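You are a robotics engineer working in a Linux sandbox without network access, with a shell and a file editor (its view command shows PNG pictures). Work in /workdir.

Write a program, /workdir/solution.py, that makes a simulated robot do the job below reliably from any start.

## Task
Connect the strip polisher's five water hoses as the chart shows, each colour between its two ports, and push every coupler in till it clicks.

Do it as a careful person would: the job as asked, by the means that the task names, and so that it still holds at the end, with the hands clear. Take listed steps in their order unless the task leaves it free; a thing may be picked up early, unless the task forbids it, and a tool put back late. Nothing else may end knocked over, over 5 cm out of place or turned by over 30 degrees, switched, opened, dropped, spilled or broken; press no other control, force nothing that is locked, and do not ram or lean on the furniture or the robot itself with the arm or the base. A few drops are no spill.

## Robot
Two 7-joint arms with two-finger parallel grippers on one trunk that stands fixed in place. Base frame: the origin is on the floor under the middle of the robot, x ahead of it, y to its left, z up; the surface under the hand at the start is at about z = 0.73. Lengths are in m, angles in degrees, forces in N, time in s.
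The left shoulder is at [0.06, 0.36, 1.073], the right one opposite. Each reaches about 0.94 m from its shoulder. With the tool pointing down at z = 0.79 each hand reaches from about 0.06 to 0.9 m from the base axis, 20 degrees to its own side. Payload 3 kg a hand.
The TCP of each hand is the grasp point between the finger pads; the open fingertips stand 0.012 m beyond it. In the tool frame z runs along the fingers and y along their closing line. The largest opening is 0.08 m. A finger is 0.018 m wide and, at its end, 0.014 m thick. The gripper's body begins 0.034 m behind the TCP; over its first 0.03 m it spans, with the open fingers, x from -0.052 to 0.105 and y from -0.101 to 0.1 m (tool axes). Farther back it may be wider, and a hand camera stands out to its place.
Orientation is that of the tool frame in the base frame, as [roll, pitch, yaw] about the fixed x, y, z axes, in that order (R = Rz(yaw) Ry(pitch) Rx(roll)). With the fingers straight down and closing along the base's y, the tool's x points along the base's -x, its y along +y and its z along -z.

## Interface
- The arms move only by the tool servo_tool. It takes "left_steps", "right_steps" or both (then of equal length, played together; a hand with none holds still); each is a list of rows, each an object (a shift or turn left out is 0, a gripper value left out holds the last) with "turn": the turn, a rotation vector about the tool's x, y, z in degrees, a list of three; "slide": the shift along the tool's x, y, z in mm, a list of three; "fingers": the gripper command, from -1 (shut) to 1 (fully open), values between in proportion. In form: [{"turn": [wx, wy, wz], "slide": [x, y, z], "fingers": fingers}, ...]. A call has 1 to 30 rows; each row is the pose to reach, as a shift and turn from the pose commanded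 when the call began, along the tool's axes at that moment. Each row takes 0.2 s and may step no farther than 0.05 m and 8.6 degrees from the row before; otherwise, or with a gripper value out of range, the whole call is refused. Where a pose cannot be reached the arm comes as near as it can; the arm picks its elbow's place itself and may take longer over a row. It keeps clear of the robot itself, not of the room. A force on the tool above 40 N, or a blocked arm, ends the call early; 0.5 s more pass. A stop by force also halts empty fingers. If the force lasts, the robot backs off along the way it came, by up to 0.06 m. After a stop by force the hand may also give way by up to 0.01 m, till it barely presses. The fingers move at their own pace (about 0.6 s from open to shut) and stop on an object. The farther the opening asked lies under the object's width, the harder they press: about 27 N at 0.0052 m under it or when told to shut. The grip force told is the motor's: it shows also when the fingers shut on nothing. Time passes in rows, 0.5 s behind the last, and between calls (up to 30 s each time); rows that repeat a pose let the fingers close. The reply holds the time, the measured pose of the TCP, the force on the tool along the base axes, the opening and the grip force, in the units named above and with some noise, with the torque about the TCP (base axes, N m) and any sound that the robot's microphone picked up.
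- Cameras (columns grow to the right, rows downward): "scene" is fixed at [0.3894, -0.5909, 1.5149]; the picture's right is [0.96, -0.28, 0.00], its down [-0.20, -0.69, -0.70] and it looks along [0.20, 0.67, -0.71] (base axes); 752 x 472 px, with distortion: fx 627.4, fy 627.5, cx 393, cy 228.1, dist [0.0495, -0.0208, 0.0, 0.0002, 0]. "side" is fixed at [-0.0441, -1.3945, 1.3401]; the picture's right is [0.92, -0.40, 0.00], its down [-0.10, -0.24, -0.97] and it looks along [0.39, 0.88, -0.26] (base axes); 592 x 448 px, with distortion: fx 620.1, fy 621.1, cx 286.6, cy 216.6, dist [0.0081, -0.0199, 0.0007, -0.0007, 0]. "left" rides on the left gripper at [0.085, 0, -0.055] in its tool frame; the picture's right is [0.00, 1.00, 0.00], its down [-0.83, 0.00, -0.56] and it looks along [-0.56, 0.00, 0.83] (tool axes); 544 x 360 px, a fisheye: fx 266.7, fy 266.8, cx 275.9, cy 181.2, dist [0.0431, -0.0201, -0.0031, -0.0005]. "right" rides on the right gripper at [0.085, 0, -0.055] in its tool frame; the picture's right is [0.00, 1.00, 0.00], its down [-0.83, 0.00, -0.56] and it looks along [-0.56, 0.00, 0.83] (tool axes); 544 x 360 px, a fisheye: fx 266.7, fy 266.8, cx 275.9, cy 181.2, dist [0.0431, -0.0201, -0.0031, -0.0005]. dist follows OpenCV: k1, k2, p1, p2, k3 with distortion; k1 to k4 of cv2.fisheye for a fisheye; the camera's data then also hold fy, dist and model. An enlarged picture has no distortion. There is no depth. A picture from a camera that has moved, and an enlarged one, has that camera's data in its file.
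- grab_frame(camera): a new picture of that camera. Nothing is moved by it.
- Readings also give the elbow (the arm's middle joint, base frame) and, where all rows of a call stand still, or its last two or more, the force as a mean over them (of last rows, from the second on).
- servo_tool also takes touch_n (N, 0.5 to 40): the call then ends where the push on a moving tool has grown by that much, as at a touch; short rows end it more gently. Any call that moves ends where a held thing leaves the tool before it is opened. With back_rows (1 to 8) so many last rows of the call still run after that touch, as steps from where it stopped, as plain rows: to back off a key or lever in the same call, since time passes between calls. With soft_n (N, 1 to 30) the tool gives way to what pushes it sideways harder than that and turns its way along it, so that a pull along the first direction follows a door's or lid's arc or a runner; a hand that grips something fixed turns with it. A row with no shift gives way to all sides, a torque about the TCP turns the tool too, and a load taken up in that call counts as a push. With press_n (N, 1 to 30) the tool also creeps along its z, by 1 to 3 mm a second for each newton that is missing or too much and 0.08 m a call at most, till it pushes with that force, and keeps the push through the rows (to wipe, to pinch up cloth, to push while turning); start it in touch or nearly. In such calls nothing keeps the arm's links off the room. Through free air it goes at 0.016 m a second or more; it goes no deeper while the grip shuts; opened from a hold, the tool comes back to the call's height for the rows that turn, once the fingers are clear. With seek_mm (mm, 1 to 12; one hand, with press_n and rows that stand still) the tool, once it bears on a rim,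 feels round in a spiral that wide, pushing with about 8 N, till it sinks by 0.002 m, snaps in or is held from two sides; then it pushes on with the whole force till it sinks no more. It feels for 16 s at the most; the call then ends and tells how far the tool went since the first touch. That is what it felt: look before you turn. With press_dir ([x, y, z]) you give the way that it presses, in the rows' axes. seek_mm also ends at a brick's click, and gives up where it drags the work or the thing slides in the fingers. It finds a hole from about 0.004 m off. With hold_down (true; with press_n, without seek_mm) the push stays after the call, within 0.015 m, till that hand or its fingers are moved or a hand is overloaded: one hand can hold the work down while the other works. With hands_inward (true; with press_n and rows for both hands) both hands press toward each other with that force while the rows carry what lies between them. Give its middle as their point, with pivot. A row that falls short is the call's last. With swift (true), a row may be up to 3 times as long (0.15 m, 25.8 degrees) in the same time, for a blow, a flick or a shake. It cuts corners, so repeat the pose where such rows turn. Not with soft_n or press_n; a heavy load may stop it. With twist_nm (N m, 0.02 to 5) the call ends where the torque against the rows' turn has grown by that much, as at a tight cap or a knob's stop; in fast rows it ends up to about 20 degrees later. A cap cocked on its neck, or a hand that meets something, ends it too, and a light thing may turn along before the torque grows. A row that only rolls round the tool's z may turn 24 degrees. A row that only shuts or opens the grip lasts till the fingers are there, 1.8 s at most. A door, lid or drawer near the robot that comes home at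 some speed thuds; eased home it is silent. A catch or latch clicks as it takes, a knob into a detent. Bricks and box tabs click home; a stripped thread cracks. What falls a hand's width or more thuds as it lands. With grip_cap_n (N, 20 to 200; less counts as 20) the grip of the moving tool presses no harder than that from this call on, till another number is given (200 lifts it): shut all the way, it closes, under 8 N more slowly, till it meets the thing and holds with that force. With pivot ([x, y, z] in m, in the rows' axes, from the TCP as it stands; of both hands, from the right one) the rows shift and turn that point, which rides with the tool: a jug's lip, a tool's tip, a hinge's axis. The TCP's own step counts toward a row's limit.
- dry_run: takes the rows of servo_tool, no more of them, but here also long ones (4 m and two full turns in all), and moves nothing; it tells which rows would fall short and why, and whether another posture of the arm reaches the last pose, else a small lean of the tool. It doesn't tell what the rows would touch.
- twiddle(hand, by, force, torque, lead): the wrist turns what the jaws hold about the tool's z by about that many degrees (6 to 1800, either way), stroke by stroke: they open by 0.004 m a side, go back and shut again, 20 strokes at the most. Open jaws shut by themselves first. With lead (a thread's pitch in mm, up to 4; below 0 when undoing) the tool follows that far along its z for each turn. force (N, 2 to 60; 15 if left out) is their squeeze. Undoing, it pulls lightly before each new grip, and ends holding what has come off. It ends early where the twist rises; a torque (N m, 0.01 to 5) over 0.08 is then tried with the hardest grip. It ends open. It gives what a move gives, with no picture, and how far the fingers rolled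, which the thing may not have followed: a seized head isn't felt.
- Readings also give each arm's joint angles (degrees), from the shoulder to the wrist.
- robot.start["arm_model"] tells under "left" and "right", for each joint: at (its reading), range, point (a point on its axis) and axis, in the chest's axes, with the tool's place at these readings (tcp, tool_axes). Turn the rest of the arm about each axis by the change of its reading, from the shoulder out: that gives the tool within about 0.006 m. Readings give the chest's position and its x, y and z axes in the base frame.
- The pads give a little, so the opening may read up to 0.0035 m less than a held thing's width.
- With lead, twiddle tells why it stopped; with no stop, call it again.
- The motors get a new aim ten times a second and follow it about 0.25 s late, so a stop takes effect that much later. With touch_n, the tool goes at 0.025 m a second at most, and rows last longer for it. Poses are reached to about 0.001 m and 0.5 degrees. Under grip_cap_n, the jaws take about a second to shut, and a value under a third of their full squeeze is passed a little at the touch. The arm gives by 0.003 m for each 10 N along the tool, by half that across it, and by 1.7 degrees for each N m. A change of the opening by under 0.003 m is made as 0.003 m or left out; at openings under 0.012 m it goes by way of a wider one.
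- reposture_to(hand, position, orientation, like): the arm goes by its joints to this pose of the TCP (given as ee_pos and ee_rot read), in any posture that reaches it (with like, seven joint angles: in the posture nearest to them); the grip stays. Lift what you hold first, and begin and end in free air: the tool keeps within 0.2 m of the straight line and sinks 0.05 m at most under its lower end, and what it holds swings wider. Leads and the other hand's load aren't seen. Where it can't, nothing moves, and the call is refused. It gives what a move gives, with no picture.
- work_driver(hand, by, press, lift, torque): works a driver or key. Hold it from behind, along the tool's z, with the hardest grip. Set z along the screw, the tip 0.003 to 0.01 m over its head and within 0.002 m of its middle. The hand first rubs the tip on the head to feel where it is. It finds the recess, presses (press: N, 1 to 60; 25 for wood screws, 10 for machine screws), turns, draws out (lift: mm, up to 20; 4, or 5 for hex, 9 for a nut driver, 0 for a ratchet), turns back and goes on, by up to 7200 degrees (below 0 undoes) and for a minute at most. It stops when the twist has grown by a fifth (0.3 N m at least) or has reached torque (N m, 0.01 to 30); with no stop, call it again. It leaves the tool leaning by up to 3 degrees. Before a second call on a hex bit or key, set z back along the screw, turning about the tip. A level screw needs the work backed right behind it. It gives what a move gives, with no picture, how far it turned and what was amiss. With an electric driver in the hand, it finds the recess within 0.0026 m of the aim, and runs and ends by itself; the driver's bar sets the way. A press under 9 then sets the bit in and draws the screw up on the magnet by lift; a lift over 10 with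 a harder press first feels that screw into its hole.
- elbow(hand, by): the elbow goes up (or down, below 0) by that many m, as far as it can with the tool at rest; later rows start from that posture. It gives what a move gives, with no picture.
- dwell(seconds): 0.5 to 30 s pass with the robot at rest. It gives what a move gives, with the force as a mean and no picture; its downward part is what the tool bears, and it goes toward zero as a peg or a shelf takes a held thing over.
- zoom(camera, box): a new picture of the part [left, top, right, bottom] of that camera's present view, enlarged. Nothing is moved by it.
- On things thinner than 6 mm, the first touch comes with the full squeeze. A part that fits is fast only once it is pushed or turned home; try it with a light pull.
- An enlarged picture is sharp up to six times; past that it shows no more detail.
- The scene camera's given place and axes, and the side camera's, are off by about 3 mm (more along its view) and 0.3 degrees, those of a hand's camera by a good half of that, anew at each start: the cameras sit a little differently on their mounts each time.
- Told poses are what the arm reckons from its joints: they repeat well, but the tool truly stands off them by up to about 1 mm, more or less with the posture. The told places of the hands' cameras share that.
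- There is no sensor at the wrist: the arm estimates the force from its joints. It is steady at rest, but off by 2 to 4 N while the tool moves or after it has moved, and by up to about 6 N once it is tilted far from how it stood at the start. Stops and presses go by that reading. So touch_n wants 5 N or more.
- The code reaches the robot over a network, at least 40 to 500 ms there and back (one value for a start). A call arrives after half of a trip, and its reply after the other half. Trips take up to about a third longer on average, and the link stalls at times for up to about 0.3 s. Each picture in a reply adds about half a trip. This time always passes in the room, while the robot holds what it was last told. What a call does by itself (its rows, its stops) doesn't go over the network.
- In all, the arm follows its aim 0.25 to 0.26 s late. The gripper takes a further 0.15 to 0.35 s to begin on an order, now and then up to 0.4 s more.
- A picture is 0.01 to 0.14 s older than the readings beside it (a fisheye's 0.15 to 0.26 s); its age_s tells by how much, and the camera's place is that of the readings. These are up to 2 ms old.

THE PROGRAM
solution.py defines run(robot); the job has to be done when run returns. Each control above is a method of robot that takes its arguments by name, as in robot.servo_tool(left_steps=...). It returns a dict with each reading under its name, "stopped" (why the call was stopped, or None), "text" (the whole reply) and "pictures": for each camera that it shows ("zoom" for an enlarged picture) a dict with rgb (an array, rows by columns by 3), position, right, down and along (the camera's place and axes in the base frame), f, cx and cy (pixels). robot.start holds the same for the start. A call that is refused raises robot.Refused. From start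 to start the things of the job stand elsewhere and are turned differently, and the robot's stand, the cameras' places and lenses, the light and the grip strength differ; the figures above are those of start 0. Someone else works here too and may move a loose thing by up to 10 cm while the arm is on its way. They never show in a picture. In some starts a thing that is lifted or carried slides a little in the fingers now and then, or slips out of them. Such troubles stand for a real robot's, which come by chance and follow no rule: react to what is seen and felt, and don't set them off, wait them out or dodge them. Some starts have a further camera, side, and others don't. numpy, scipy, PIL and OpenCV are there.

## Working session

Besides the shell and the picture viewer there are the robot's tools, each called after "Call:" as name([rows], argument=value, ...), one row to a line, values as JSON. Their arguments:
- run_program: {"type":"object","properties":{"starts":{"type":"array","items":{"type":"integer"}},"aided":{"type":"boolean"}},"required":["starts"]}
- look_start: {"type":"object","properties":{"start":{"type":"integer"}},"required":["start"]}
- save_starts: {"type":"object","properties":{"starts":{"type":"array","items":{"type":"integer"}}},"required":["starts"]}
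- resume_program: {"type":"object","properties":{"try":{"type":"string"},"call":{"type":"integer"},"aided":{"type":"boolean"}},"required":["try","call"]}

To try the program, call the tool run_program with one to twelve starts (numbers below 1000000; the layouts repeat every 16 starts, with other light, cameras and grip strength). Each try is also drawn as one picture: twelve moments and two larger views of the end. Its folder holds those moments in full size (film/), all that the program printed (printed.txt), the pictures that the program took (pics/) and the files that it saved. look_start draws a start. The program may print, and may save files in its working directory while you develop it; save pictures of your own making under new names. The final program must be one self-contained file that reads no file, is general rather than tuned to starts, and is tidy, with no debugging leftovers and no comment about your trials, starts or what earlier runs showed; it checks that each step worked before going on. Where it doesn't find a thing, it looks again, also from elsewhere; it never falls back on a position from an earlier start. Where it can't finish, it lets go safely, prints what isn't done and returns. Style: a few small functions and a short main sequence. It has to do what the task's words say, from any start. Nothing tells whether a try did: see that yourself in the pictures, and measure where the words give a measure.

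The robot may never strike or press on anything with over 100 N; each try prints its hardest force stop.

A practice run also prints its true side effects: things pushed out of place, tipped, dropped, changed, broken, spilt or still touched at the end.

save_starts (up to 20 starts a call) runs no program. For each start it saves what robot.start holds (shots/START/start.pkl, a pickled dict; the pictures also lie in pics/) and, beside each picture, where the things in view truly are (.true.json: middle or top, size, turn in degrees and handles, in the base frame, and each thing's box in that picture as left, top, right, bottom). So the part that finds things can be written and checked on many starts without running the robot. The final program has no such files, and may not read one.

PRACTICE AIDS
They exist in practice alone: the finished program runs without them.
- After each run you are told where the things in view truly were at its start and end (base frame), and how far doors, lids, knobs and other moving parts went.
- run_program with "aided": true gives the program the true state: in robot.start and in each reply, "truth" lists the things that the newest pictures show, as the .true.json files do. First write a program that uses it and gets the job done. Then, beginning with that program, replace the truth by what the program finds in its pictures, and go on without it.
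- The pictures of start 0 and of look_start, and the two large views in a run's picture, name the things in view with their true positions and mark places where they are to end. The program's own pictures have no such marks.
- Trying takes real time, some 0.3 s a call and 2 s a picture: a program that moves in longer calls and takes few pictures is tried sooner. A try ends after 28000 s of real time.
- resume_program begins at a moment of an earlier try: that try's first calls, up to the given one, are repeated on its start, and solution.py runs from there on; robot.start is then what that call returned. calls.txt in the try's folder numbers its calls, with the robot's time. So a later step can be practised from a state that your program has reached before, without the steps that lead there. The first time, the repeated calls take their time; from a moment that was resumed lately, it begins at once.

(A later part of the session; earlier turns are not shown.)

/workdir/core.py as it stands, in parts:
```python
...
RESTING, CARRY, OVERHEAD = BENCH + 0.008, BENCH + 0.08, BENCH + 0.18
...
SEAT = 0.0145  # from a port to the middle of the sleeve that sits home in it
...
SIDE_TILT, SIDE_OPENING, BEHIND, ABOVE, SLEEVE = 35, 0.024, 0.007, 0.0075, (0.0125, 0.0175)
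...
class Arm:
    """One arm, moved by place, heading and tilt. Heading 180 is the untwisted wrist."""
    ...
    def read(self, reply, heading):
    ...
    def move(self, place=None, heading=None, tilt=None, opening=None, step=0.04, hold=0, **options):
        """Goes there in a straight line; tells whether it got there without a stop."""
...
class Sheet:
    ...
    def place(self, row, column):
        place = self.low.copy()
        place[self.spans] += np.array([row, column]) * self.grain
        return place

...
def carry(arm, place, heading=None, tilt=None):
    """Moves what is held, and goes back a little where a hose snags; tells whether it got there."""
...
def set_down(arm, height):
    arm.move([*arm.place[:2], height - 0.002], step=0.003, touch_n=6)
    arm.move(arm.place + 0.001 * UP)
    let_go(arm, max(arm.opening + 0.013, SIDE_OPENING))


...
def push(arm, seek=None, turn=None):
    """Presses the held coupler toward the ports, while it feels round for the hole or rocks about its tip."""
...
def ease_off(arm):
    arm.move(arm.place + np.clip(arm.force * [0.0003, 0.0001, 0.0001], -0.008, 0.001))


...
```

View /workdir/tmp/a.png

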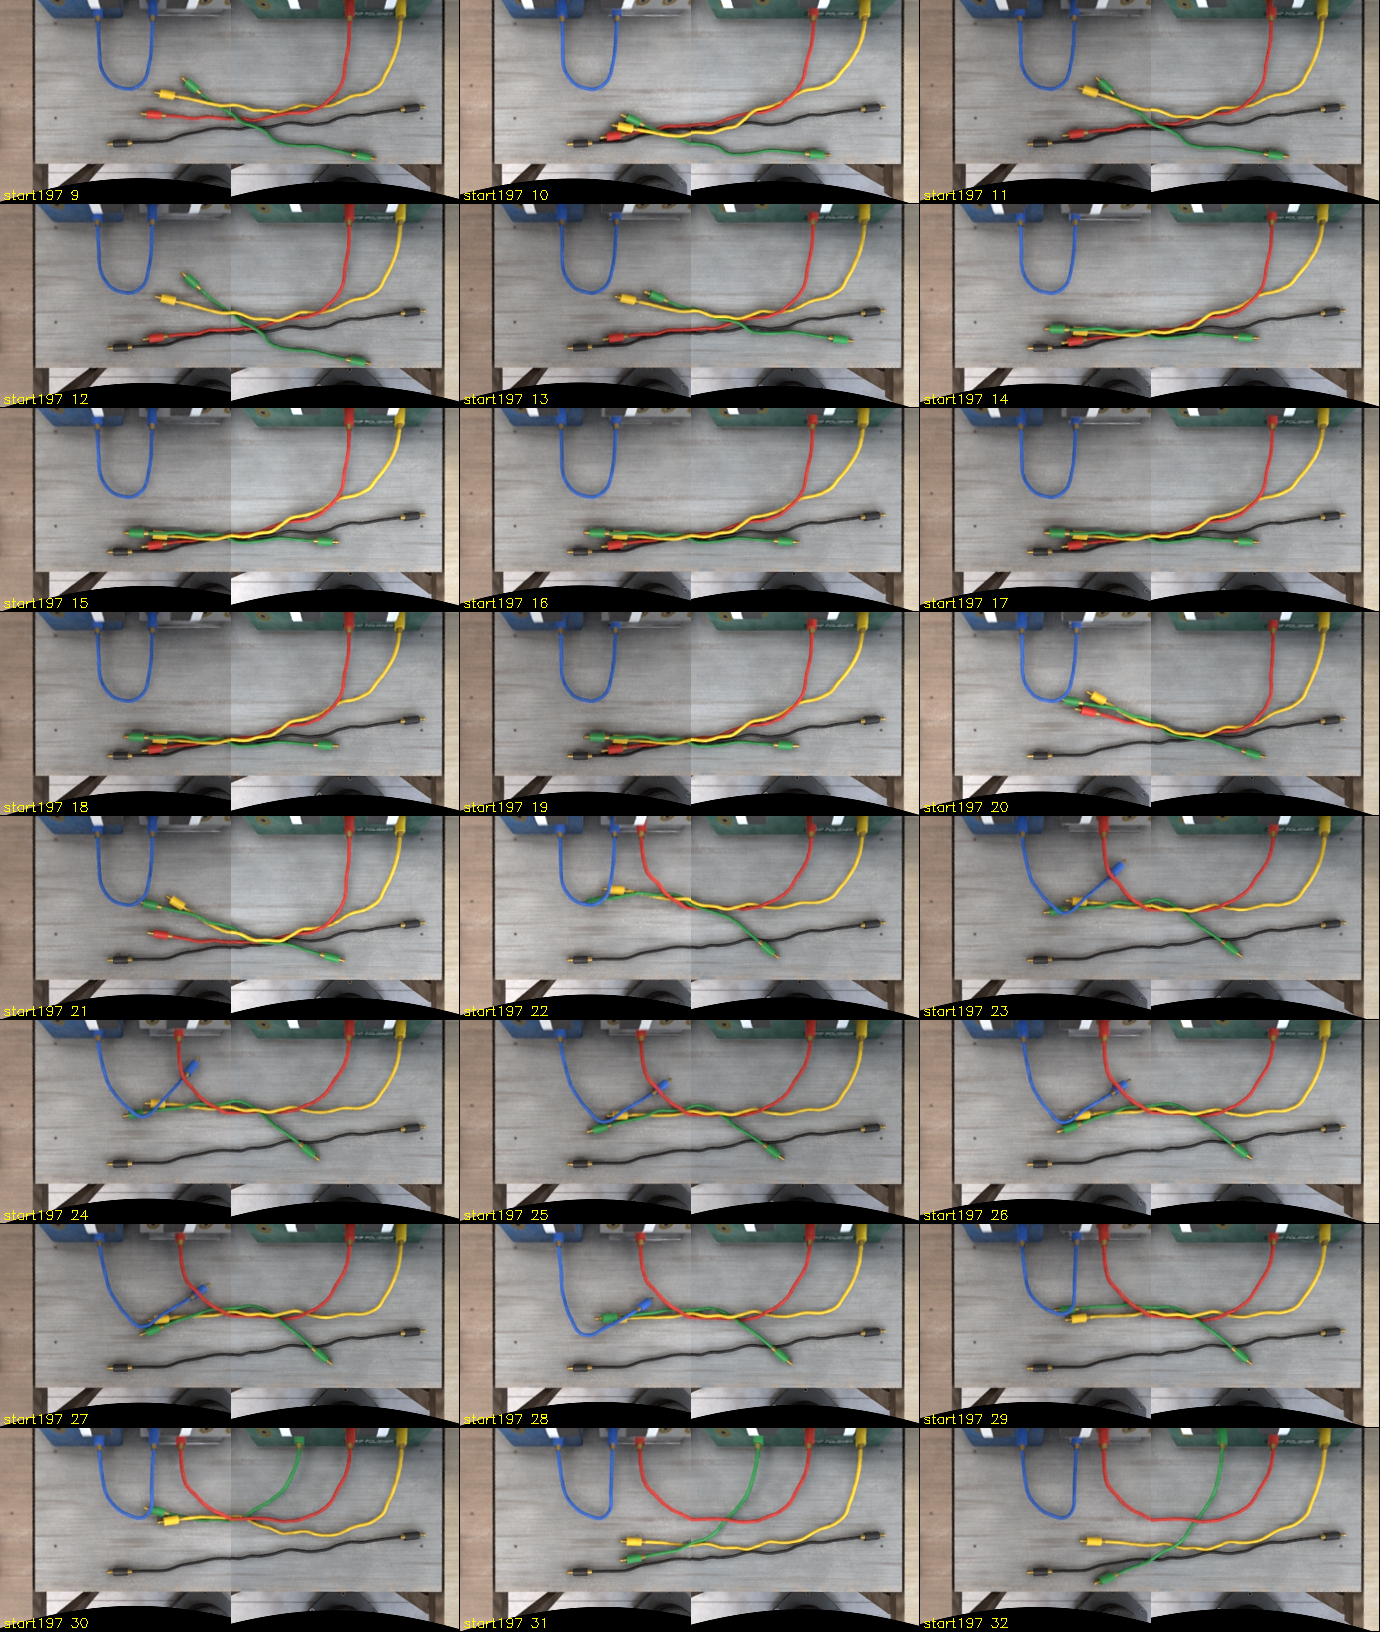

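```bash
cd /workdir && for f in $(grep -l "PUSH False" runs/03[3-9]_*/log.txt runs/04*/log.txt); do echo "== $f"; grep -B14 "PUSH False" $f | grep -v "^SURVEY" | cut -c1-118 | sed -E 's/ +/ /g; s/ q \[.*//' | grep -E "rock|#|PUSH" | tail -13; done; grep -n "def resume\|resume" tmp/*.py | head
```

```text
== runs/033_start83/log.txt
 l #351 813.1 [0.656 0.265 0.793] [-0. 35.] err [ 7.1 -1.7 0.7] 0.1 -3.2 F [-1.1 1.8 0.3] w 0.0149
 rock [0, -5, 0] [0.6634 0.2635 0.7935] [-27.2 6.2 5.2] 0.0149 None
 rock [0, 5, 0] [0.6634 0.2636 0.7932] [-23. 3.5 2.9] 0.0149 None
 rock [0, 0, 4] [0.6634 0.2635 0.7932] [-23.4 3. 5.6] 0.0149 None
 rock [0, 0, -4] [0.6634 0.2636 0.793 ] [-23. 3.4 5.1] 0.0152 None
 l #356 838.7 [0.663 0.264 0.793] [-0. 31.] err [-0.3 0.6 0.2] -0.8 1.2 F [-5.7 -1.5 -3.7] w 0.0149
 rock [0, -8, 0] [0.663 0.2638 0.7946] [-25.3 2.8 -0.6] 0.0149 None
 FORCE#358
 rock [0, 8, 0] [0.6637 0.2642 0.7959] [-2.7 0.9 -0.3] 0.0149 stopped in row 7 (left hand): the force on the to
 rock [0, 0, 4] [0.6638 0.2641 0.7958] [-24.9 0.3 2.9] 0.0149 None
 rock [0, 0, -4] [0.6638 0.2641 0.7957] [-23.3 -0.3 4. ] 0.0149 None
 l #361 848.1 [0.657 0.264 0.796] [-0. 26.] err [ 6.9 -0.4 -0.5] -0.0 0.2 F [-1.8 -0.8 -4.3] w 0.0149
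 PUSH False -14 -1 3 n10
== runs/033_start85/log.txt
 l #326 647.5 [0.547 0.388 0.8 ] [315. 35.] err [-0.7 -0.6 0. ] 0.0 -0.0 F [ 0. -3. -0.4] w 0.0162
 l #327 648.7 [0.553 0.396 0.81 ] [316. 35.] err [0.6 0.5 0.2] -0.1 -0.1 F [ 1.2 -1.6 1.2] w 0.0162
 l #328 651.2 [0.603 0.396 0.81 ] [360. 35.] err [-0.8 0.8 0.1] -0.0 0.0 F [ 1. -0.8 -1.2] w 0.0162
 l #329 653.1 [0.628 0.396 0.789] [360. 35.] err [ 0.7 -0.2 -0.3] 0.3 0.0 F [1.1 0.5 1.6] w 0.0162
 l #330 654.7 [0.66 0.396 0.789] [360. 35.] err [-14.8 -0.1 -0.2] 0.1 -0.3 F [-0.3 -0.3 -0.4] w 0.0162
 l #331 671.7 [0.645 0.396 0.789] [360. 35.] err [0.1 7.1 1.5] -0.1 0.0 F [-8.4 -2.6 -1.2] w 0.0162
 rock [0, -5, 0] [0.6545 0.4038 0.7887] [-21.4 -2. -4.1] 0.0151 None
 rock [0, 5, 0] [0.6563 0.4038 0.7889] [-19.8 -1. -5. ] 0.0151 None
 rock [0, 0, 4] [0.6597 0.4042 0.7878] [-21.4 -1.3 -6.4] 0.0151 None
 rock [0, 0, -4] [0.6633 0.4044 0.7883] [-24.9 -0.3 -3.1] 0.0151 None
 l #336 696.4 [0.663 0.404 0.788] [360. 35.] err [-0.1 5.7 -1.2] -0.1 0.4 F [-5.6 -3. -1.5] w 0.0151
 l #337 697.2 [0.662 0.41 0.787] [360. 35.] err [1.6 0.2 0.5] -0.1 0.1 F [-2.6 -2.4 0.2] w 0.0151
 PUSH False -15 14 -1 n6
== runs/033_start89/log.txt
 l #376 884.2 [0.71 0.163 0.795] [-0. 35.] err [-11.2 0.1 -0.1] 0.1 -0.0 F [ 1.5 -1.5 -5.5] w 0.0153
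 l #377 901.6 [0.699 0.163 0.795] [-0. 35.] err [4.3 1.8 2.1] -0.8 -0.4 F [ -5.9 -6.9 -15.1] w 0.0153
 rock [0, -5, 0] [0.7084 0.1648 0.7987] [-17.2 -4.2 -10.4] 0.015 None
 rock [0, 5, 0] [0.7137 0.1647 0.8004] [-25.8 -3.3 -5.1] 0.015 None
 rock [0, 0, 4] [0.7138 0.1646 0.8005] [-22.1 -2.4 -4.8] 0.015 None
 rock [0, 0, -4] [0.7136 0.165 0.8005] [-20.6 -3.9 -6. ] 0.015 None
 l #382 927.4 [0.714 0.165 0.8 ] [-1. 34.] err [-0.1 -2.8 -2.4] 0.9 2.7 F [-6.5 -5.9 1.1] w 0.015
 rock [0, -8, 0] [0.7136 0.1619 0.7987] [-25.9 0.9 3. ] 0.015 None
 rock [0, 8, 0] [0.7136 0.1619 0.7985] [-23.2 0.8 1.4] 0.015 None
 rock [0, 0, 4] [0.7136 0.1619 0.7984] [-22.2 0.9 1.8] 0.015 None
 rock [0, 0, -4] [0.7136 0.1619 0.7983] [-24.5 1.7 1.1] 0.015 None
 l #387 937.4 [0.706 0.162 0.798] [ 0. 37.] err [ 7.3 1.3 -0.2] -0.2 0.2 F [-2.1 -2.8 -0.5] w 0.015
 PUSH False -15 0 3 n10
== runs/039_start121/log.txt
 l #377 825.1 [0.519 0.234 0.8 ] [100. 35.] err [-0.2 -0.2 0.6] 0.0 0.0 F [ 1.2 2.5 -2.5] w 0.0152
 l #378 830.2 [0.603 0.164 0.81 ] [50. 35.] err [-0.2 -0.2 -0.9] 0.2 0.1 F [ 0.1 2.6 -1.8] w 0.0152
 l #379 833.6 [0.653 0.164 0.81 ] [ 0. 35.] err [ 0.1 -1. -0.5] -0.1 -0.0 F [ 0.3 1.4 -1.5] w 0.0152
 l #380 835.4 [0.678 0.164 0.796] [ 0. 35.] err [ 0.3 -0.3 -0.4] -0.2 0.1 F [ 0.2 0.4 -2.4] w 0.0152
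 l #381 837.0 [0.71 0.164 0.796] [-0. 35.] err [-16.7 -0.7 0.5] 0.1 -0.0 F [-0.2 0.4 -1.6] w 0.0152
 l #382 854.3 [0.693 0.164 0.796] [-0. 35.] err [1.2 5.9 0.6] -0.3 -0.5 F [-8.8 -0.2 -5.7] w 0.0152
 rock [0, -5, 0] [0.6967 0.1692 0.7944] [-25. 1.2 -8.1] 0.0152 None
 rock [0, 5, 0] [0.6978 0.169 0.7947] [-21.9 0.9 -6.7] 0.0152 None
 rock [0, 0, 4] [0.6992 0.169 0.7938] [-23.6 1.1 -8.6] 0.0152 None
 rock [0, 0, -4] [0.7014 0.1692 0.7938] [-23.3 1. -9. ] 0.0152 None
 l #387 879.4 [0.701 0.169 0.794] [-1. 34.] err [ 0.6 6.1 -0.9] 0.3 0.6 F [-7.9 0. -6.1] w 0.0152
 l #388 880.2 [0.7 0.175 0.792] [-0. 35.] err [2.1 1. 1.4] 0.1 0.2 F [-2. 0.3 -2.7] w 0.0152
 PUSH False -26 12 -2 n6
== runs/040_start129/log.txt
 r #117 266.7 [ 0.711 -0.164 0.794] [360. 35.] err [-12.1 -0.3 -0. ] 0.1 0.1 F [ 3.7 1.1 -2.2] w 0.0152
 r #118 284.1 [ 0.699 -0.164 0.794] [360. 35.] err [4.5 1.8 3. ] 0.1 -0.2 F [-2.9 -1.3 -8.7] w 0.0152
 rock [0, -5, 0] [ 0.7105 -0.1624 0.7983] [-18.4 -3.3 -4.4] 0.0147 None
 rock [0, 5, 0] [ 0.7136 -0.1624 0.7992] [-23.3 -5.4 -3.1] 0.0147 None
 rock [0, 0, 4] [ 0.7136 -0.1626 0.7993] [-23.4 -4.4 -1.7] 0.0147 None
 rock [0, 0, -4] [ 0.7136 -0.1621 0.7993] [-22.3 -1.1 -2.5] 0.0147 None
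 r #123 298.8 [ 0.714 -0.162 0.799] [360. 34.] err [-0.2 -1.3 -0.2] 0.5 1.0 F [-0.1 -3.3 -0.8] w 0.0147
 rock [0, -8, 0] [ 0.7136 -0.1633 0.7988] [-25.9 -6.6 2.2] 0.0147 None
 rock [0, 8, 0] [ 0.7136 -0.1634 0.7993] [-23.7 -9.2 2.7] 0.0147 None
 rock [0, 0, 4] [ 0.7135 -0.1633 0.799 ] [-22.2 -5.6 4.4] 0.0147 None
 rock [0, 0, -4] [ 0.7136 -0.1632 0.7987] [-20.2 -6.6 3.2] 0.0147 None
 r #128 308.9 [ 0.708 -0.164 0.799] [360. 35.] err [ 6. 0.3 -0.3] 0.3 0.1 F [-5.2 -2. -1.9] w 0.0147
 PUSH False -15 0 5 n10
== runs/040_start132/log.txt
 l #352 805.0 [0.659 0.164 0.789] [-0. 35.] err [-10.2 -0.4 0.5] 0.0 -0.3 F [ 3.3 -0.6 -0.7] w 0.016
 l #353 822.4 [0.649 0.164 0.789] [-0. 35.] err [4. 0.5 3.5] -0.3 -0.6 F [ -6.6 -5.3 -11.6] w 0.016
 rock [0, -5, 0] [0.6579 0.1647 0.7946] [-18.3 -0.8 -8.5] 0.016 None
 rock [0, 5, 0] [0.6626 0.1644 0.7961] [-22.5 -1.2 -2.8] 0.0156 None
 rock [0, 0, 4] [0.6634 0.1643 0.796 ] [-21.3 -1. -3.6] 0.0156 None
 rock [0, 0, -4] [0.6634 0.1646 0.7962] [-22. -1.7 -5.5] 0.0148 None
 l #358 848.2 [0.663 0.165 0.796] [-0. 34.] err [-0.3 -1.5 -1.9] -0.1 3.6 F [-10.3 1.8 13.2] w 0.0148
 rock [0, -8, 0] [0.6633 0.1629 0.7938] [-27.2 4.4 11.9] 0.0152 None
 rock [0, 8, 0] [0.6631 0.1631 0.7929] [-22.4 2.7 9. ] 0.0152 None
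 rock [0, 0, 4] [0.6631 0.163 0.7927] [-22.4 3. 10.1] 0.0152 None
 rock [0, 0, -4] [0.663 0.1629 0.7923] [-23.8 3.7 11. ] 0.0152 None
 l #363 858.3 [0.656 0.163 0.793] [-0. 37.] err [ 7. 0.6 -1.1] -0.1 0.1 F [-4.6 0.2 5.2] w 0.0152
 PUSH False -14 -1 3 n10
== runs/041_start160/log.txt
 l #282 572.3 [0.66 0.209 0.794] [-0. 35.] err [-11.2 -0.3 -0.1] -0.2 -0.0 F [ 2.4 -3.3 -3.8] w 0.0152
 l #283 589.5 [0.648 0.208 0.794] [-0. 35.] err [ 5.5 -0.1 4.3] 0.0 -0.7 F [-9.2 1.2 -5.6] w 0.0152
 rock [0, -5, 0] [0.6618 0.2076 0.7968] [-18.4 0.2 -7.3] 0.0148 None
 rock [0, 5, 0] [0.6636 0.2074 0.7972] [-22.9 2.9 -5.1] 0.0148 None
 rock [0, 0, 4] [0.6635 0.2073 0.7974] [-21.3 1.6 -6.4] 0.0148 None
 rock [0, 0, -4] [0.6635 0.2075 0.7976] [-23. 2.4 -5. ] 0.0148 None
 l #288 614.3 [0.664 0.208 0.798] [-0. 34.] err [-0.6 0. -1.6] -0.7 4.3 F [-12. 1.5 2. ] w 0.0148
 rock [0, -8, 0] [0.6632 0.2072 0.7963] [-26.8 3. 4.5] 0.0148 None
 rock [0, 8, 0] [0.6631 0.2073 0.7956] [-20.1 1.6 0.6] 0.0148 None
 rock [0, 0, 4] [0.6633 0.2072 0.7956] [-22.5 0. 1.4] 0.0148 None
 rock [0, 0, -4] [0.6632 0.2073 0.7956] [-23.6 2.6 1.9] 0.0148 None
 l #293 623.1 [0.656 0.208 0.796] [-1. 38.] err [ 7. 0.1 -0.1] -0.3 0.5 F [-5.7 -0.7 -0.7] w 0.0148
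 PUSH False -15 -1 2 n10
== runs/044_start158/log.txt
 r #302 681.7 [0.698 0.005 0.79 ] [360. 35.] err [4.5 0.5 2.9] 0.3 -1.4 F [ -5.2 0.4 -12.7] w 0.0154
 rock [0, -5, 0] [0.7057 0.0064 0.7951] [-20.8 -3.5 -6.2] 0.0154 None
 rock [0, 5, 0] [0.7072 0.0063 0.7956] [-22.3 -6.3 -5.7] 0.015 None
 rock [0, 0, 4] [0.7135 0.0063 0.797 ] [-22.7 -6.6 -1.1] 0.015 None
 rock [0, 0, -4] [0.7136 0.0068 0.797 ] [-19.3 -6.4 -3.6] 0.015 None
 r #307 707.0 [0.714 0.007 0.797] [360. 34.] err [-0.2 -2.5 -2.4] 0.1 2.0 F [-9.9 -7. 8. ] w 0.015
 FORCE#308
 rock [0, -8, 0] [0.7129 0.0051 0.7933] [-4.8 -1.5 2.4] 0.015 stopped in row 6 (right hand): the force on the t
 rock [0, 8, 0] [0.713 0.0052 0.7933] [-24.1 -10.6 6.5] 0.015 None
 rock [0, 0, 4] [0.713 0.0049 0.793 ] [-25. -11.7 6.6] 0.015 None
 rock [0, 0, -4] [0.713 0.0056 0.793 ] [-21.1 -9.9 6.3] 0.0154 None
 r #312 715.9 [0.707 0.005 0.794] [360. 42.] err [ 6.2 1.1 -0.7] 0.1 0.4 F [-2.5 0.7 -1. ] w 0.015
 PUSH False -15 0 2 n10
tmp/mkres.py:1:# mkres.py RUN plugged : solution.py that resumes with the station of that run
```

```bash
cd /workdir && cat > tmp/probe.py <<'E'

def run(robot):
    np.set_printoptions(precision=4,suppress=True,linewidth=200)
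    def tell(tag):
        r=robot.grab_frame(camera=SIDE); T=r['truth']; T=T['things'] if isinstance(T,dict) else T
        c=[t for t in T if t['name']==COL+' coupler']
        c=min(c,key=lambda t:np.linalg.norm(np.array(t['centre'])-arm.place)) if c else None
        print(tag,'tcp',arm.place,'tilt %.0f'%arm.tilt,'F',arm.force,'w',arm.opening,'| coupler',c and (np.array(c['centre']),90-c['tilt']),arm.heard)
    arm=Arm(robot,SIDE); arm.read(robot.start,HEAD)
    tell('start')
    BODY(arm,tell)
E
cp core.py solution.py; cat tmp/probe.py >> solution.py; cat >> solution.py <<'E'
SIDE,COL,HEAD='right','green',360
def BODY(arm,tell):
    push(arm,8); tell('seek')
    for turn in ([0,-5,0],[0,5,0],[0,0,4],[0,0,-4]):
        push(arm,8,turn); tell(str(turn))
    ease_off(arm); tell('ease')
E
head -c 600 runs/044_start158/calls.txt; grep -n "^ *30[0-3]" runs/044_start158/calls.txt | cut -c1-150
```

```text
1 2.5 s reposture_to
2 4.8 s servo_tool
3 4.9 s zoom
4 5.2 s zoom
5 8.5 s servo_tool
6 8.7 s zoom
7 11.4 s servo_tool
8 11.6 s zoom
9 14.0 s servo_tool
10 14.1 s zoom
11 16.4 s reposture_to
12 20.7 s servo_tool
13 20.9 s zoom
14 23.7 s servo_tool
15 23.8 s zoom
16 26.2 s servo_tool
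17 26.4 s zoom
18 29.6 s reposture_to
19 38.5 s servo_tool
20 38.6 s zoom
21 41.5 s servo_tool
22 41.7 s grab_frame
23 45.5 s servo_tool
24 45.7 s grab_frame
25 51.2 s reposture_to
26 53.0 s servo_tool
27 53.2 s zoom
28 55.2 s servo_tool
29 55.4 s zoom
30 59.4 s servo_tool
31 61.3 s servo_tool
32 62.5 s servo_tool
3300:300 662.6 s servo_tool
301:301 664.4 s servo_tool
302:302 681.7 s servo_tool
303:303 683.8 s servo_tool
```

Call:
resume_program(try="044_start158", call=301, aided=true)

```text
start 158: the program ran to its end; ended at 680 s after 13 calls; force stops 0; side effects: wl green hose b is still touched; picture: runs/045_start158/film.png
truly, at the start (base frame, m): blue hose middle [0.674, 0.266, 0.734]; blue coupler middle [0.673, 0.424, 0.738], turned -6.0 degrees; blue coupler middle [0.675, 0.109, 0.738], turned -6.0 degrees; yellow hose middle [0.627, 0.071, 0.734]; yellow coupler middle [0.616, 0.343, 0.738], turned -5.0 degrees; yellow coupler middle [0.635, -0.201, 0.738], turned -4.0 degrees; red hose middle [0.579, 0.142, 0.734]; red coupler middle [0.572, 0.394, 0.738], turned -2.0 degrees; red coupler middle [0.583, -0.11, 0.738], turned -1.0 degrees; black hose middle [0.545, 0.203, 0.734]; black coupler middle [0.551, 0.485, 0.738], turned -7.0 degrees; black coupler middle [0.539, -0.08, 0.738], turned -6.0 degrees; green hose middle [0.491, 0.095, 0.734]; green coupler middle [0.509, 0.277, 0.738], turned -10.0 degrees; green coupler middle [0.477, -0.087, 0.738], turned -11.0 degrees
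truly, at the end (base frame, m): blue hose middle [0.632, 0.343, 0.775]; blue coupler middle [0.716, 0.387, 0.782], turned 47.0 degrees; blue coupler middle [0.716, 0.296, 0.782], turned 64.0 degrees; yellow hose middle [0.614, 0.022, 0.756]; yellow coupler middle [0.716, 0.208, 0.782], turned -73.0 degrees; yellow coupler middle [0.717, -0.165, 0.782], turned -173.0 degrees; red hose middle [0.615, 0.085, 0.762]; red coupler middle [0.716, 0.252, 0.782], turned -99.0 degrees; red coupler middle [0.716, -0.08, 0.782], turned 103.0 degrees; black hose middle [0.544, 0.203, 0.734]; black coupler middle [0.551, 0.485, 0.738], turned -1.0 degrees; black coupler middle [0.538, -0.08, 0.738], turned -1.0 degrees; green hose middle [0.567, 0.081, 0.751]; green coupler middle [0.466, 0.226, 0.738], turned 25.0 degrees; green coupler middle [0.716, 0.006, 0.782], turned 135.0 degrees; slotted rail middle [0.483, 0.72, 0.742], turned -89.0 degrees
start tcp [0.6979 0.0055 0.7901] tilt 35 F [ 2.8  0.9 -0.7] w 0.015 | coupler (array([0.708, 0.005, 0.782]), 0) 
seek tcp [0.7065 0.0057 0.7906] tilt 33 F [-1.3 -0.2 -0.6] w 0.015 | coupler (array([0.716, 0.006, 0.782]), 1) heard: snap
[0, -5, 0] tcp [0.7071 0.006  0.7899] tilt 33 F [-23.8  -8.8   6.3] w 0.0154 | coupler (array([0.716, 0.006, 0.782]), 0) heard: snap
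[0, 5, 0] tcp [0.7085 0.0059 0.7892] tilt 32 F [-24.5  -9.1   4.2] w 0.0154 | coupler (array([0.716, 0.006, 0.782]), -1) heard: snap
[0, 0, 4] tcp [0.7089 0.0058 0.7895] tilt 32 F [-21.3  -7.3   1.9] w 0.0154 | coupler (array([0.716, 0.006, 0.782]), -1) heard: snap
[0, 0, -4] tcp [0.7092 0.0063 0.7897] tilt 32 F [-24.   -6.9   3.1] w 0.015 | coupler (array([0.716, 0.006, 0.782]), -1) heard: snap
ease tcp [0.709  0.0059 0.7894] tilt 33 F [-1.7  1.2 -1.3] w 0.015 | coupler (array([0.716, 0.006, 0.782]), -1) heard: snap
```

```bash
cd /workdir && cat > tmp/pushes.py <<'E'
import re,sys,glob,collections,numpy as np
R=[]
for run in sorted(sum([glob.glob(f'runs/{p}_*') for p in sys.argv[1:]],[])):
    L=open(run+'/log.txt').read().split('\n')
    for i,l in enumerate(L):
        if l.startswith('  PUSH'):
            j=i
            while not (re.search(r'err .* touch_n',L[j]) and 'press_n' not in L[j]): j-=1
            e=[float(x) for x in re.search(r'err \[(.*?)\]',L[j])[1].split()]; t0=float(L[j].split()[2])
            s=next((x for x in L[j+1:i] if 'press_n' in x),None)
            if not s: continue
            t1=float(s.split()[2]); e1=[float(x) for x in re.search(r'err \[(.*?)\]',s)[1].split()]
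            R.append((e[0]-18,t1-t0,*e1,l.split()[1]=='True',int(l.split()[-1][1:]),int(l.split()[2]),run))
B=collections.defaultdict(list)
for r in R: B[int(np.floor(r[0]))].append(r)
print('depth n | n1 n2 n3-5 n6+ fail | long seeks(>12s): n, of these n1, fail | median time, end')
for b in sorted(B):
    x=B[b]; lg=[r for r in x if r[1]>12]
    print(b,len(x),'|',sum(r[6]==1 for r in x),sum(r[6]==2 for r in x),sum(3<=r[6]<=5 and r[5] for r in x),sum(r[6]>5 and r[5] for r in x),sum(not r[5] for r in x),'|',len(lg),sum(r[6]==1 for r in lg),sum(not r[5] for r in lg),'| %.1f'%np.median([r[1] for r in x]),np.median([r[7] for r in x]),'lat %.1f'%np.median([np.hypot(r[3],r[4]) for r in x]))
E
python tmp/pushes.py 033 038 039 040 041 044
```

```text
depth n | n1 n2 n3-5 n6+ fail | long seeks(>12s): n, of these n1, fail | median time, end
-41 1 | 1 0 0 0 0 | 0 0 0 | 4.3 -26.0 lat 2.4
-38 1 | 1 0 0 0 0 | 0 0 0 | 3.4 -25.0 lat 0.5
-37 1 | 1 0 0 0 0 | 0 0 0 | 3.8 -22.0 lat 2.6
-36 9 | 6 3 0 0 0 | 0 0 0 | 4.2 -23.0 lat 2.1
-35 35 | 31 3 0 0 1 | 1 0 1 | 4.0 -22.0 lat 1.2
-34 108 | 96 8 4 0 0 | 0 0 0 | 3.8 -21.0 lat 0.8
-33 154 | 139 13 1 0 1 | 3 0 1 | 3.8 -21.0 lat 0.7
-32 113 | 100 12 1 0 0 | 4 0 0 | 3.8 -20.0 lat 0.7
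-31 87 | 71 13 0 2 1 | 11 1 1 | 3.9 -20.0 lat 0.8
-30 88 | 42 38 2 3 3 | 32 1 3 | 8.7 -20.0 lat 1.3
-29 56 | 26 27 2 0 1 | 27 3 1 | 11.5 -20.0 lat 1.1
-28 36 | 19 17 0 0 0 | 11 1 0 | 8.9 -19.0 lat 1.4
-27 17 | 8 9 0 0 0 | 6 0 0 | 9.5 -19.0 lat 1.3
-26 14 | 9 5 0 0 0 | 7 2 0 | 12.0 -18.5 lat 1.4
-25 3 | 2 1 0 0 0 | 1 0 0 | 10.0 -19.0 lat 0.9
-24 1 | 0 1 0 0 0 | 1 0 0 | 17.3 -15.0 lat 3.4
-23 1 | 0 0 0 0 1 | 0 0 0 | 11.4 -14.0 lat 1.8
```

```bash
cd /workdir && cp core.py solution.py; cat tmp/probe.py >> solution.py; cat >> solution.py <<'E'
SIDE,COL,HEAD='right','green',360
def BODY(arm,tell):
    def far(tag):
        r=robot_.grab_frame(camera='scene'); T=r['truth']; T=T['things'] if isinstance(T,dict) else T
        print(tag,[(round(.728-t['centre'][0],3),t['centre'][1],t['centre'][2]) for t in T if t['name'].startswith('green')])
    robot_=arm.robot; far('in')
    arm.move([.653,*arm.place[1:]],step=.01); far('back')
    carry(arm,np.array([.603,.006-.06,OVERHEAD]),310,35); far('up')
    carry(arm,np.array([.524,-.12,.783]),265); far('spot')
    set_down(arm,.746); far('down')
E
```

```text
(no output)
```

Call:
resume_program(try="044_start158", call=312, aided=true)

```text
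start 158: the program ran to its end; ended at 746 s after 14 calls; force stops 1, the hardest at 40 N; side effects: wl green hose a on the floor; picture: runs/046_start158/film.png
truly, at the start (base frame, m): blue hose middle [0.674, 0.266, 0.734]; blue coupler middle [0.673, 0.424, 0.738], turned -6.0 degrees; blue coupler middle [0.675, 0.109, 0.738], turned -6.0 degrees; yellow hose middle [0.627, 0.071, 0.734]; yellow coupler middle [0.616, 0.343, 0.738], turned -5.0 degrees; yellow coupler middle [0.635, -0.201, 0.738], turned -4.0 degrees; red hose middle [0.579, 0.142, 0.734]; red coupler middle [0.572, 0.394, 0.738], turned -2.0 degrees; red coupler middle [0.583, -0.11, 0.738], turned -1.0 degrees; black hose middle [0.545, 0.203, 0.734]; black coupler middle [0.551, 0.485, 0.738], turned -7.0 degrees; black coupler middle [0.539, -0.08, 0.738], turned -6.0 degrees; green hose middle [0.491, 0.095, 0.734]; green coupler middle [0.509, 0.277, 0.738], turned -10.0 degrees; green coupler middle [0.477, -0.087, 0.738], turned -11.0 degrees
truly, at the end (base frame, m): blue hose middle [0.632, 0.343, 0.775]; blue coupler middle [0.716, 0.387, 0.782], turned 47.0 degrees; blue coupler middle [0.716, 0.296, 0.782], turned 64.0 degrees; yellow hose middle [0.614, 0.022, 0.756]; yellow coupler middle [0.716, 0.208, 0.782], turned -73.0 degrees; yellow coupler middle [0.717, -0.165, 0.782], turned -173.0 degrees; red hose middle [0.615, 0.085, 0.762]; red coupler middle [0.716, 0.252, 0.782], turned -95.0 degrees; red coupler middle [0.716, -0.079, 0.782], turned 104.0 degrees; black hose middle [0.544, 0.203, 0.734]; black coupler middle [0.551, 0.485, 0.738], turned -4.0 degrees; black coupler middle [0.538, -0.08, 0.738], turned -2.0 degrees; green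 hose middle [0.325, 0.035, 0.027]; green coupler middle [0.442, -0.084, 0.008], turned 30.0 degrees; green coupler middle [0.167, 0.043, 0.055], turned -66.0 degrees; slotted rail middle [0.483, 0.72, 0.742], turned -89.0 degrees
start tcp [0.713  0.0058 0.7928] tilt 43 F [-2.5  0.7 -1. ] w 0.015 | coupler (array([0.71 , 0.006, 0.78 ]), -5) 
in [(0.167, 0.08, 0.749), (0.263, 0.227, 0.738), (0.018, 0.006, 0.78)]
back [(0.237, 0.06, 0.739), (0.352, 0.121, 0.629), (0.076, 0.004, 0.78)]
up [(0.24, 0.018, 0.798), (0.32, 0.036, 0.639), (0.128, -0.051, 0.897)]
spot [(0.275, 0.012, 0.713), (0.344, 0.072, 0.569), (0.204, -0.115, 0.772)]
down [(0.403, 0.035, 0.027), (0.286, -0.084, 0.008), (0.561, 0.043, 0.055)]
```

```bash
cd /workdir && cp core.py solution.py; cat tmp/probe.py >> solution.py; cat >> solution.py <<'E'
SIDE,COL,HEAD='right','green',360
def BODY(arm,tell):
    arm.move(opening=SIDE_OPENING,hold=3); tell('open')
    arm.robot.dwell(seconds=3); tell('dwell')
    arm.move([.728-SEAT-.006-BEHIND,.0056,.7815+ABOVE],360,35,step=.004); tell('back')
    arm.move(opening=0,hold=3); tell('shut')
    push(arm,turn=[0,0,0]); tell('press')
    push(arm,turn=[0,-3,0]); tell('rock')
    push(arm,turn=[0,3,0]); tell('rock')
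    ease_off(arm)
E
```

```text
(no output)
```

Call:
resume_program(try="044_start158", call=312, aided=true)

```text
start 158: the program ran to its end; ended at 734 s after 16 calls; force stops 0; side effects: wl green hose b is still touched; picture: runs/047_start158/film.png
truly, at the start (base frame, m): blue hose middle [0.674, 0.266, 0.734]; blue coupler middle [0.673, 0.424, 0.738], turned -6.0 degrees; blue coupler middle [0.675, 0.109, 0.738], turned -6.0 degrees; yellow hose middle [0.627, 0.071, 0.734]; yellow coupler middle [0.616, 0.343, 0.738], turned -5.0 degrees; yellow coupler middle [0.635, -0.201, 0.738], turned -4.0 degrees; red hose middle [0.579, 0.142, 0.734]; red coupler middle [0.572, 0.394, 0.738], turned -2.0 degrees; red coupler middle [0.583, -0.11, 0.738], turned -1.0 degrees; black hose middle [0.545, 0.203, 0.734]; black coupler middle [0.551, 0.485, 0.738], turned -7.0 degrees; black coupler middle [0.539, -0.08, 0.738], turned -6.0 degrees; green hose middle [0.491, 0.095, 0.734]; green coupler middle [0.509, 0.277, 0.738], turned -10.0 degrees; green coupler middle [0.477, -0.087, 0.738], turned -11.0 degrees
truly, at the end (base frame, m): blue hose middle [0.632, 0.343, 0.775]; blue coupler middle [0.716, 0.387, 0.782], turned 47.0 degrees; blue coupler middle [0.716, 0.296, 0.782], turned 64.0 degrees; yellow hose middle [0.615, 0.022, 0.755]; yellow coupler middle [0.716, 0.208, 0.782], turned -72.0 degrees; yellow coupler middle [0.717, -0.165, 0.782], turned -173.0 degrees; red hose middle [0.616, 0.085, 0.761]; red coupler middle [0.716, 0.252, 0.782], turned -93.0 degrees; red coupler middle [0.716, -0.079, 0.782], turned 104.0 degrees; black hose middle [0.544, 0.203, 0.734]; black coupler middle [0.551, 0.485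, 0.738], turned -1.0 degrees; black coupler middle [0.538, -0.08, 0.738], turned -1.0 degrees; green hose middle [0.567, 0.081, 0.751]; green coupler middle [0.465, 0.225, 0.738], turned 25.0 degrees; green coupler middle [0.716, 0.005, 0.781], turned -175.0 degrees; slotted rail middle [0.483, 0.72, 0.742], turned -89.0 degrees
start tcp [0.713  0.0058 0.7928] tilt 43 F [-2.5  0.7 -1. ] w 0.015 | coupler (array([0.71 , 0.006, 0.78 ]), -5) 
open tcp [0.713  0.0063 0.7929] tilt 43 F [-3.1  1.7 -1.1] w 0.0238 | coupler (array([0.71 , 0.006, 0.781]), -4) 
dwell tcp [0.713  0.0063 0.7929] tilt 43 F [-3.1  1.7 -1.1] w 0.0238 | coupler (array([0.71 , 0.006, 0.781]), -4) 
back tcp [0.703  0.0035 0.7885] tilt 35 F [ 0.4  0.7 -0.9] w 0.0241 | coupler (array([0.71 , 0.006, 0.781]), -4) 
shut tcp [0.7026 0.0051 0.789 ] tilt 35 F [0.8 2.2 0. ] w 0.015 | coupler (array([0.71 , 0.005, 0.781]), -3) 
press tcp [0.7048 0.0053 0.7889] tilt 34 F [-27.4  -3.5   4.3] w 0.015 | coupler (array([0.712, 0.006, 0.781]), -4) 
rock tcp [0.7061 0.0055 0.7887] tilt 35 F [-24.9  -4.6   5. ] w 0.015 | coupler (array([0.712, 0.006, 0.781]), -4) 
rock tcp [0.711  0.0056 0.7893] tilt 34 F [-25.6  -5.8   5.3] w 0.015 | coupler (array([0.716, 0.005, 0.781]), -2) heard: snap
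```

```bash
cd /workdir && cp core.py solution.py; cat tmp/probe.py >> solution.py; cat >> solution.py <<'E'
SIDE,COL,HEAD='right','green',360
def BODY(arm,tell):
    def far(tag):
        r=robot_.grab_frame(camera='scene'); T=r['truth']; T=T['things'] if isinstance(T,dict) else T
        print(tag,[(round(.728-t['centre'][0],3),t['centre'][1],t['centre'][2]) for t in T if t['name'].startswith('green')])
    robot_=arm.robot; far('in')
    arm.move([.728-.04,*arm.place[1:]],step=.01); far('back')
    carry(arm,np.array([.728-.075,.006-.05,CARRY+.05]),330,35); far('up')
    carry(arm,np.array([.603,.006-.1,CARRY+.05]),300,35); far('front')
    carry(arm,np.array([.524,-.12,.783]),265); far('spot')
    set_down(arm,.746); far('down')
E
```

```text
(no output)
```

Call:
resume_program(try="044_start158", call=312, aided=true)

```text
start 158: the program ran to its end; ended at 745 s after 16 calls; force stops 0; side effects: none; picture: runs/048_start158/film.png
truly, at the start (base frame, m): blue hose middle [0.674, 0.266, 0.734]; blue coupler middle [0.673, 0.424, 0.738], turned -6.0 degrees; blue coupler middle [0.675, 0.109, 0.738], turned -6.0 degrees; yellow hose middle [0.627, 0.071, 0.734]; yellow coupler middle [0.616, 0.343, 0.738], turned -5.0 degrees; yellow coupler middle [0.635, -0.201, 0.738], turned -4.0 degrees; red hose middle [0.579, 0.142, 0.734]; red coupler middle [0.572, 0.394, 0.738], turned -2.0 degrees; red coupler middle [0.583, -0.11, 0.738], turned -1.0 degrees; black hose middle [0.545, 0.203, 0.734]; black coupler middle [0.551, 0.485, 0.738], turned -7.0 degrees; black coupler middle [0.539, -0.08, 0.738], turned -6.0 degrees; green hose middle [0.491, 0.095, 0.734]; green coupler middle [0.509, 0.277, 0.738], turned -10.0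 degrees; green coupler middle [0.477, -0.087, 0.738], turned -11.0 degrees
truly, at the end (base frame, m): blue hose middle [0.632, 0.343, 0.775]; blue coupler middle [0.716, 0.387, 0.782], turned 47.0 degrees; blue coupler middle [0.716, 0.296, 0.782], turned 64.0 degrees; yellow hose middle [0.614, 0.022, 0.756]; yellow coupler middle [0.716, 0.208, 0.782], turned -73.0 degrees; yellow coupler middle [0.717, -0.165, 0.782], turned -173.0 degrees; red hose middle [0.615, 0.085, 0.762]; red coupler middle [0.716, 0.252, 0.782], turned -95.0 degrees; red coupler middle [0.716, -0.079, 0.782], turned 104.0 degrees; black hose middle [0.544, 0.203, 0.734]; black coupler middle [0.551, 0.485, 0.738], turned -3.0 degrees; black coupler middle [0.538, -0.08, 0.738], turned -4.0 degrees; green hose middle [0.505, 0.065, 0.734]; green coupler middle [0.456, 0.24, 0.738], turned 22.0 degrees; green coupler middle [0.526, -0.116, 0.738], turned -1.0 degrees; slotted rail middle [0.483, 0.72, 0.742], turned -89.0 degrees
start tcp [0.713  0.0058 0.7928] tilt 43 F [-2.5  0.7 -1. ] w 0.015 | coupler (array([0.71 , 0.006, 0.78 ]), -5) 
in [(0.167, 0.08, 0.749), (0.263, 0.227, 0.738), (0.018, 0.006, 0.78)]
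back [(0.186, 0.079, 0.748), (0.27, 0.231, 0.738), (0.041, 0.004, 0.78)]
up [(0.195, 0.08, 0.798), (0.27, 0.233, 0.74), (0.079, -0.041, 0.848)]
front [(0.203, 0.065, 0.798), (0.267, 0.225, 0.74), (0.127, -0.09, 0.849)]
spot [(0.221, 0.063, 0.75), (0.272, 0.237, 0.738), (0.202, -0.115, 0.771)]
down [(0.223, 0.065, 0.734), (0.272, 0.24, 0.738), (0.202, -0.116, 0.738)]
```

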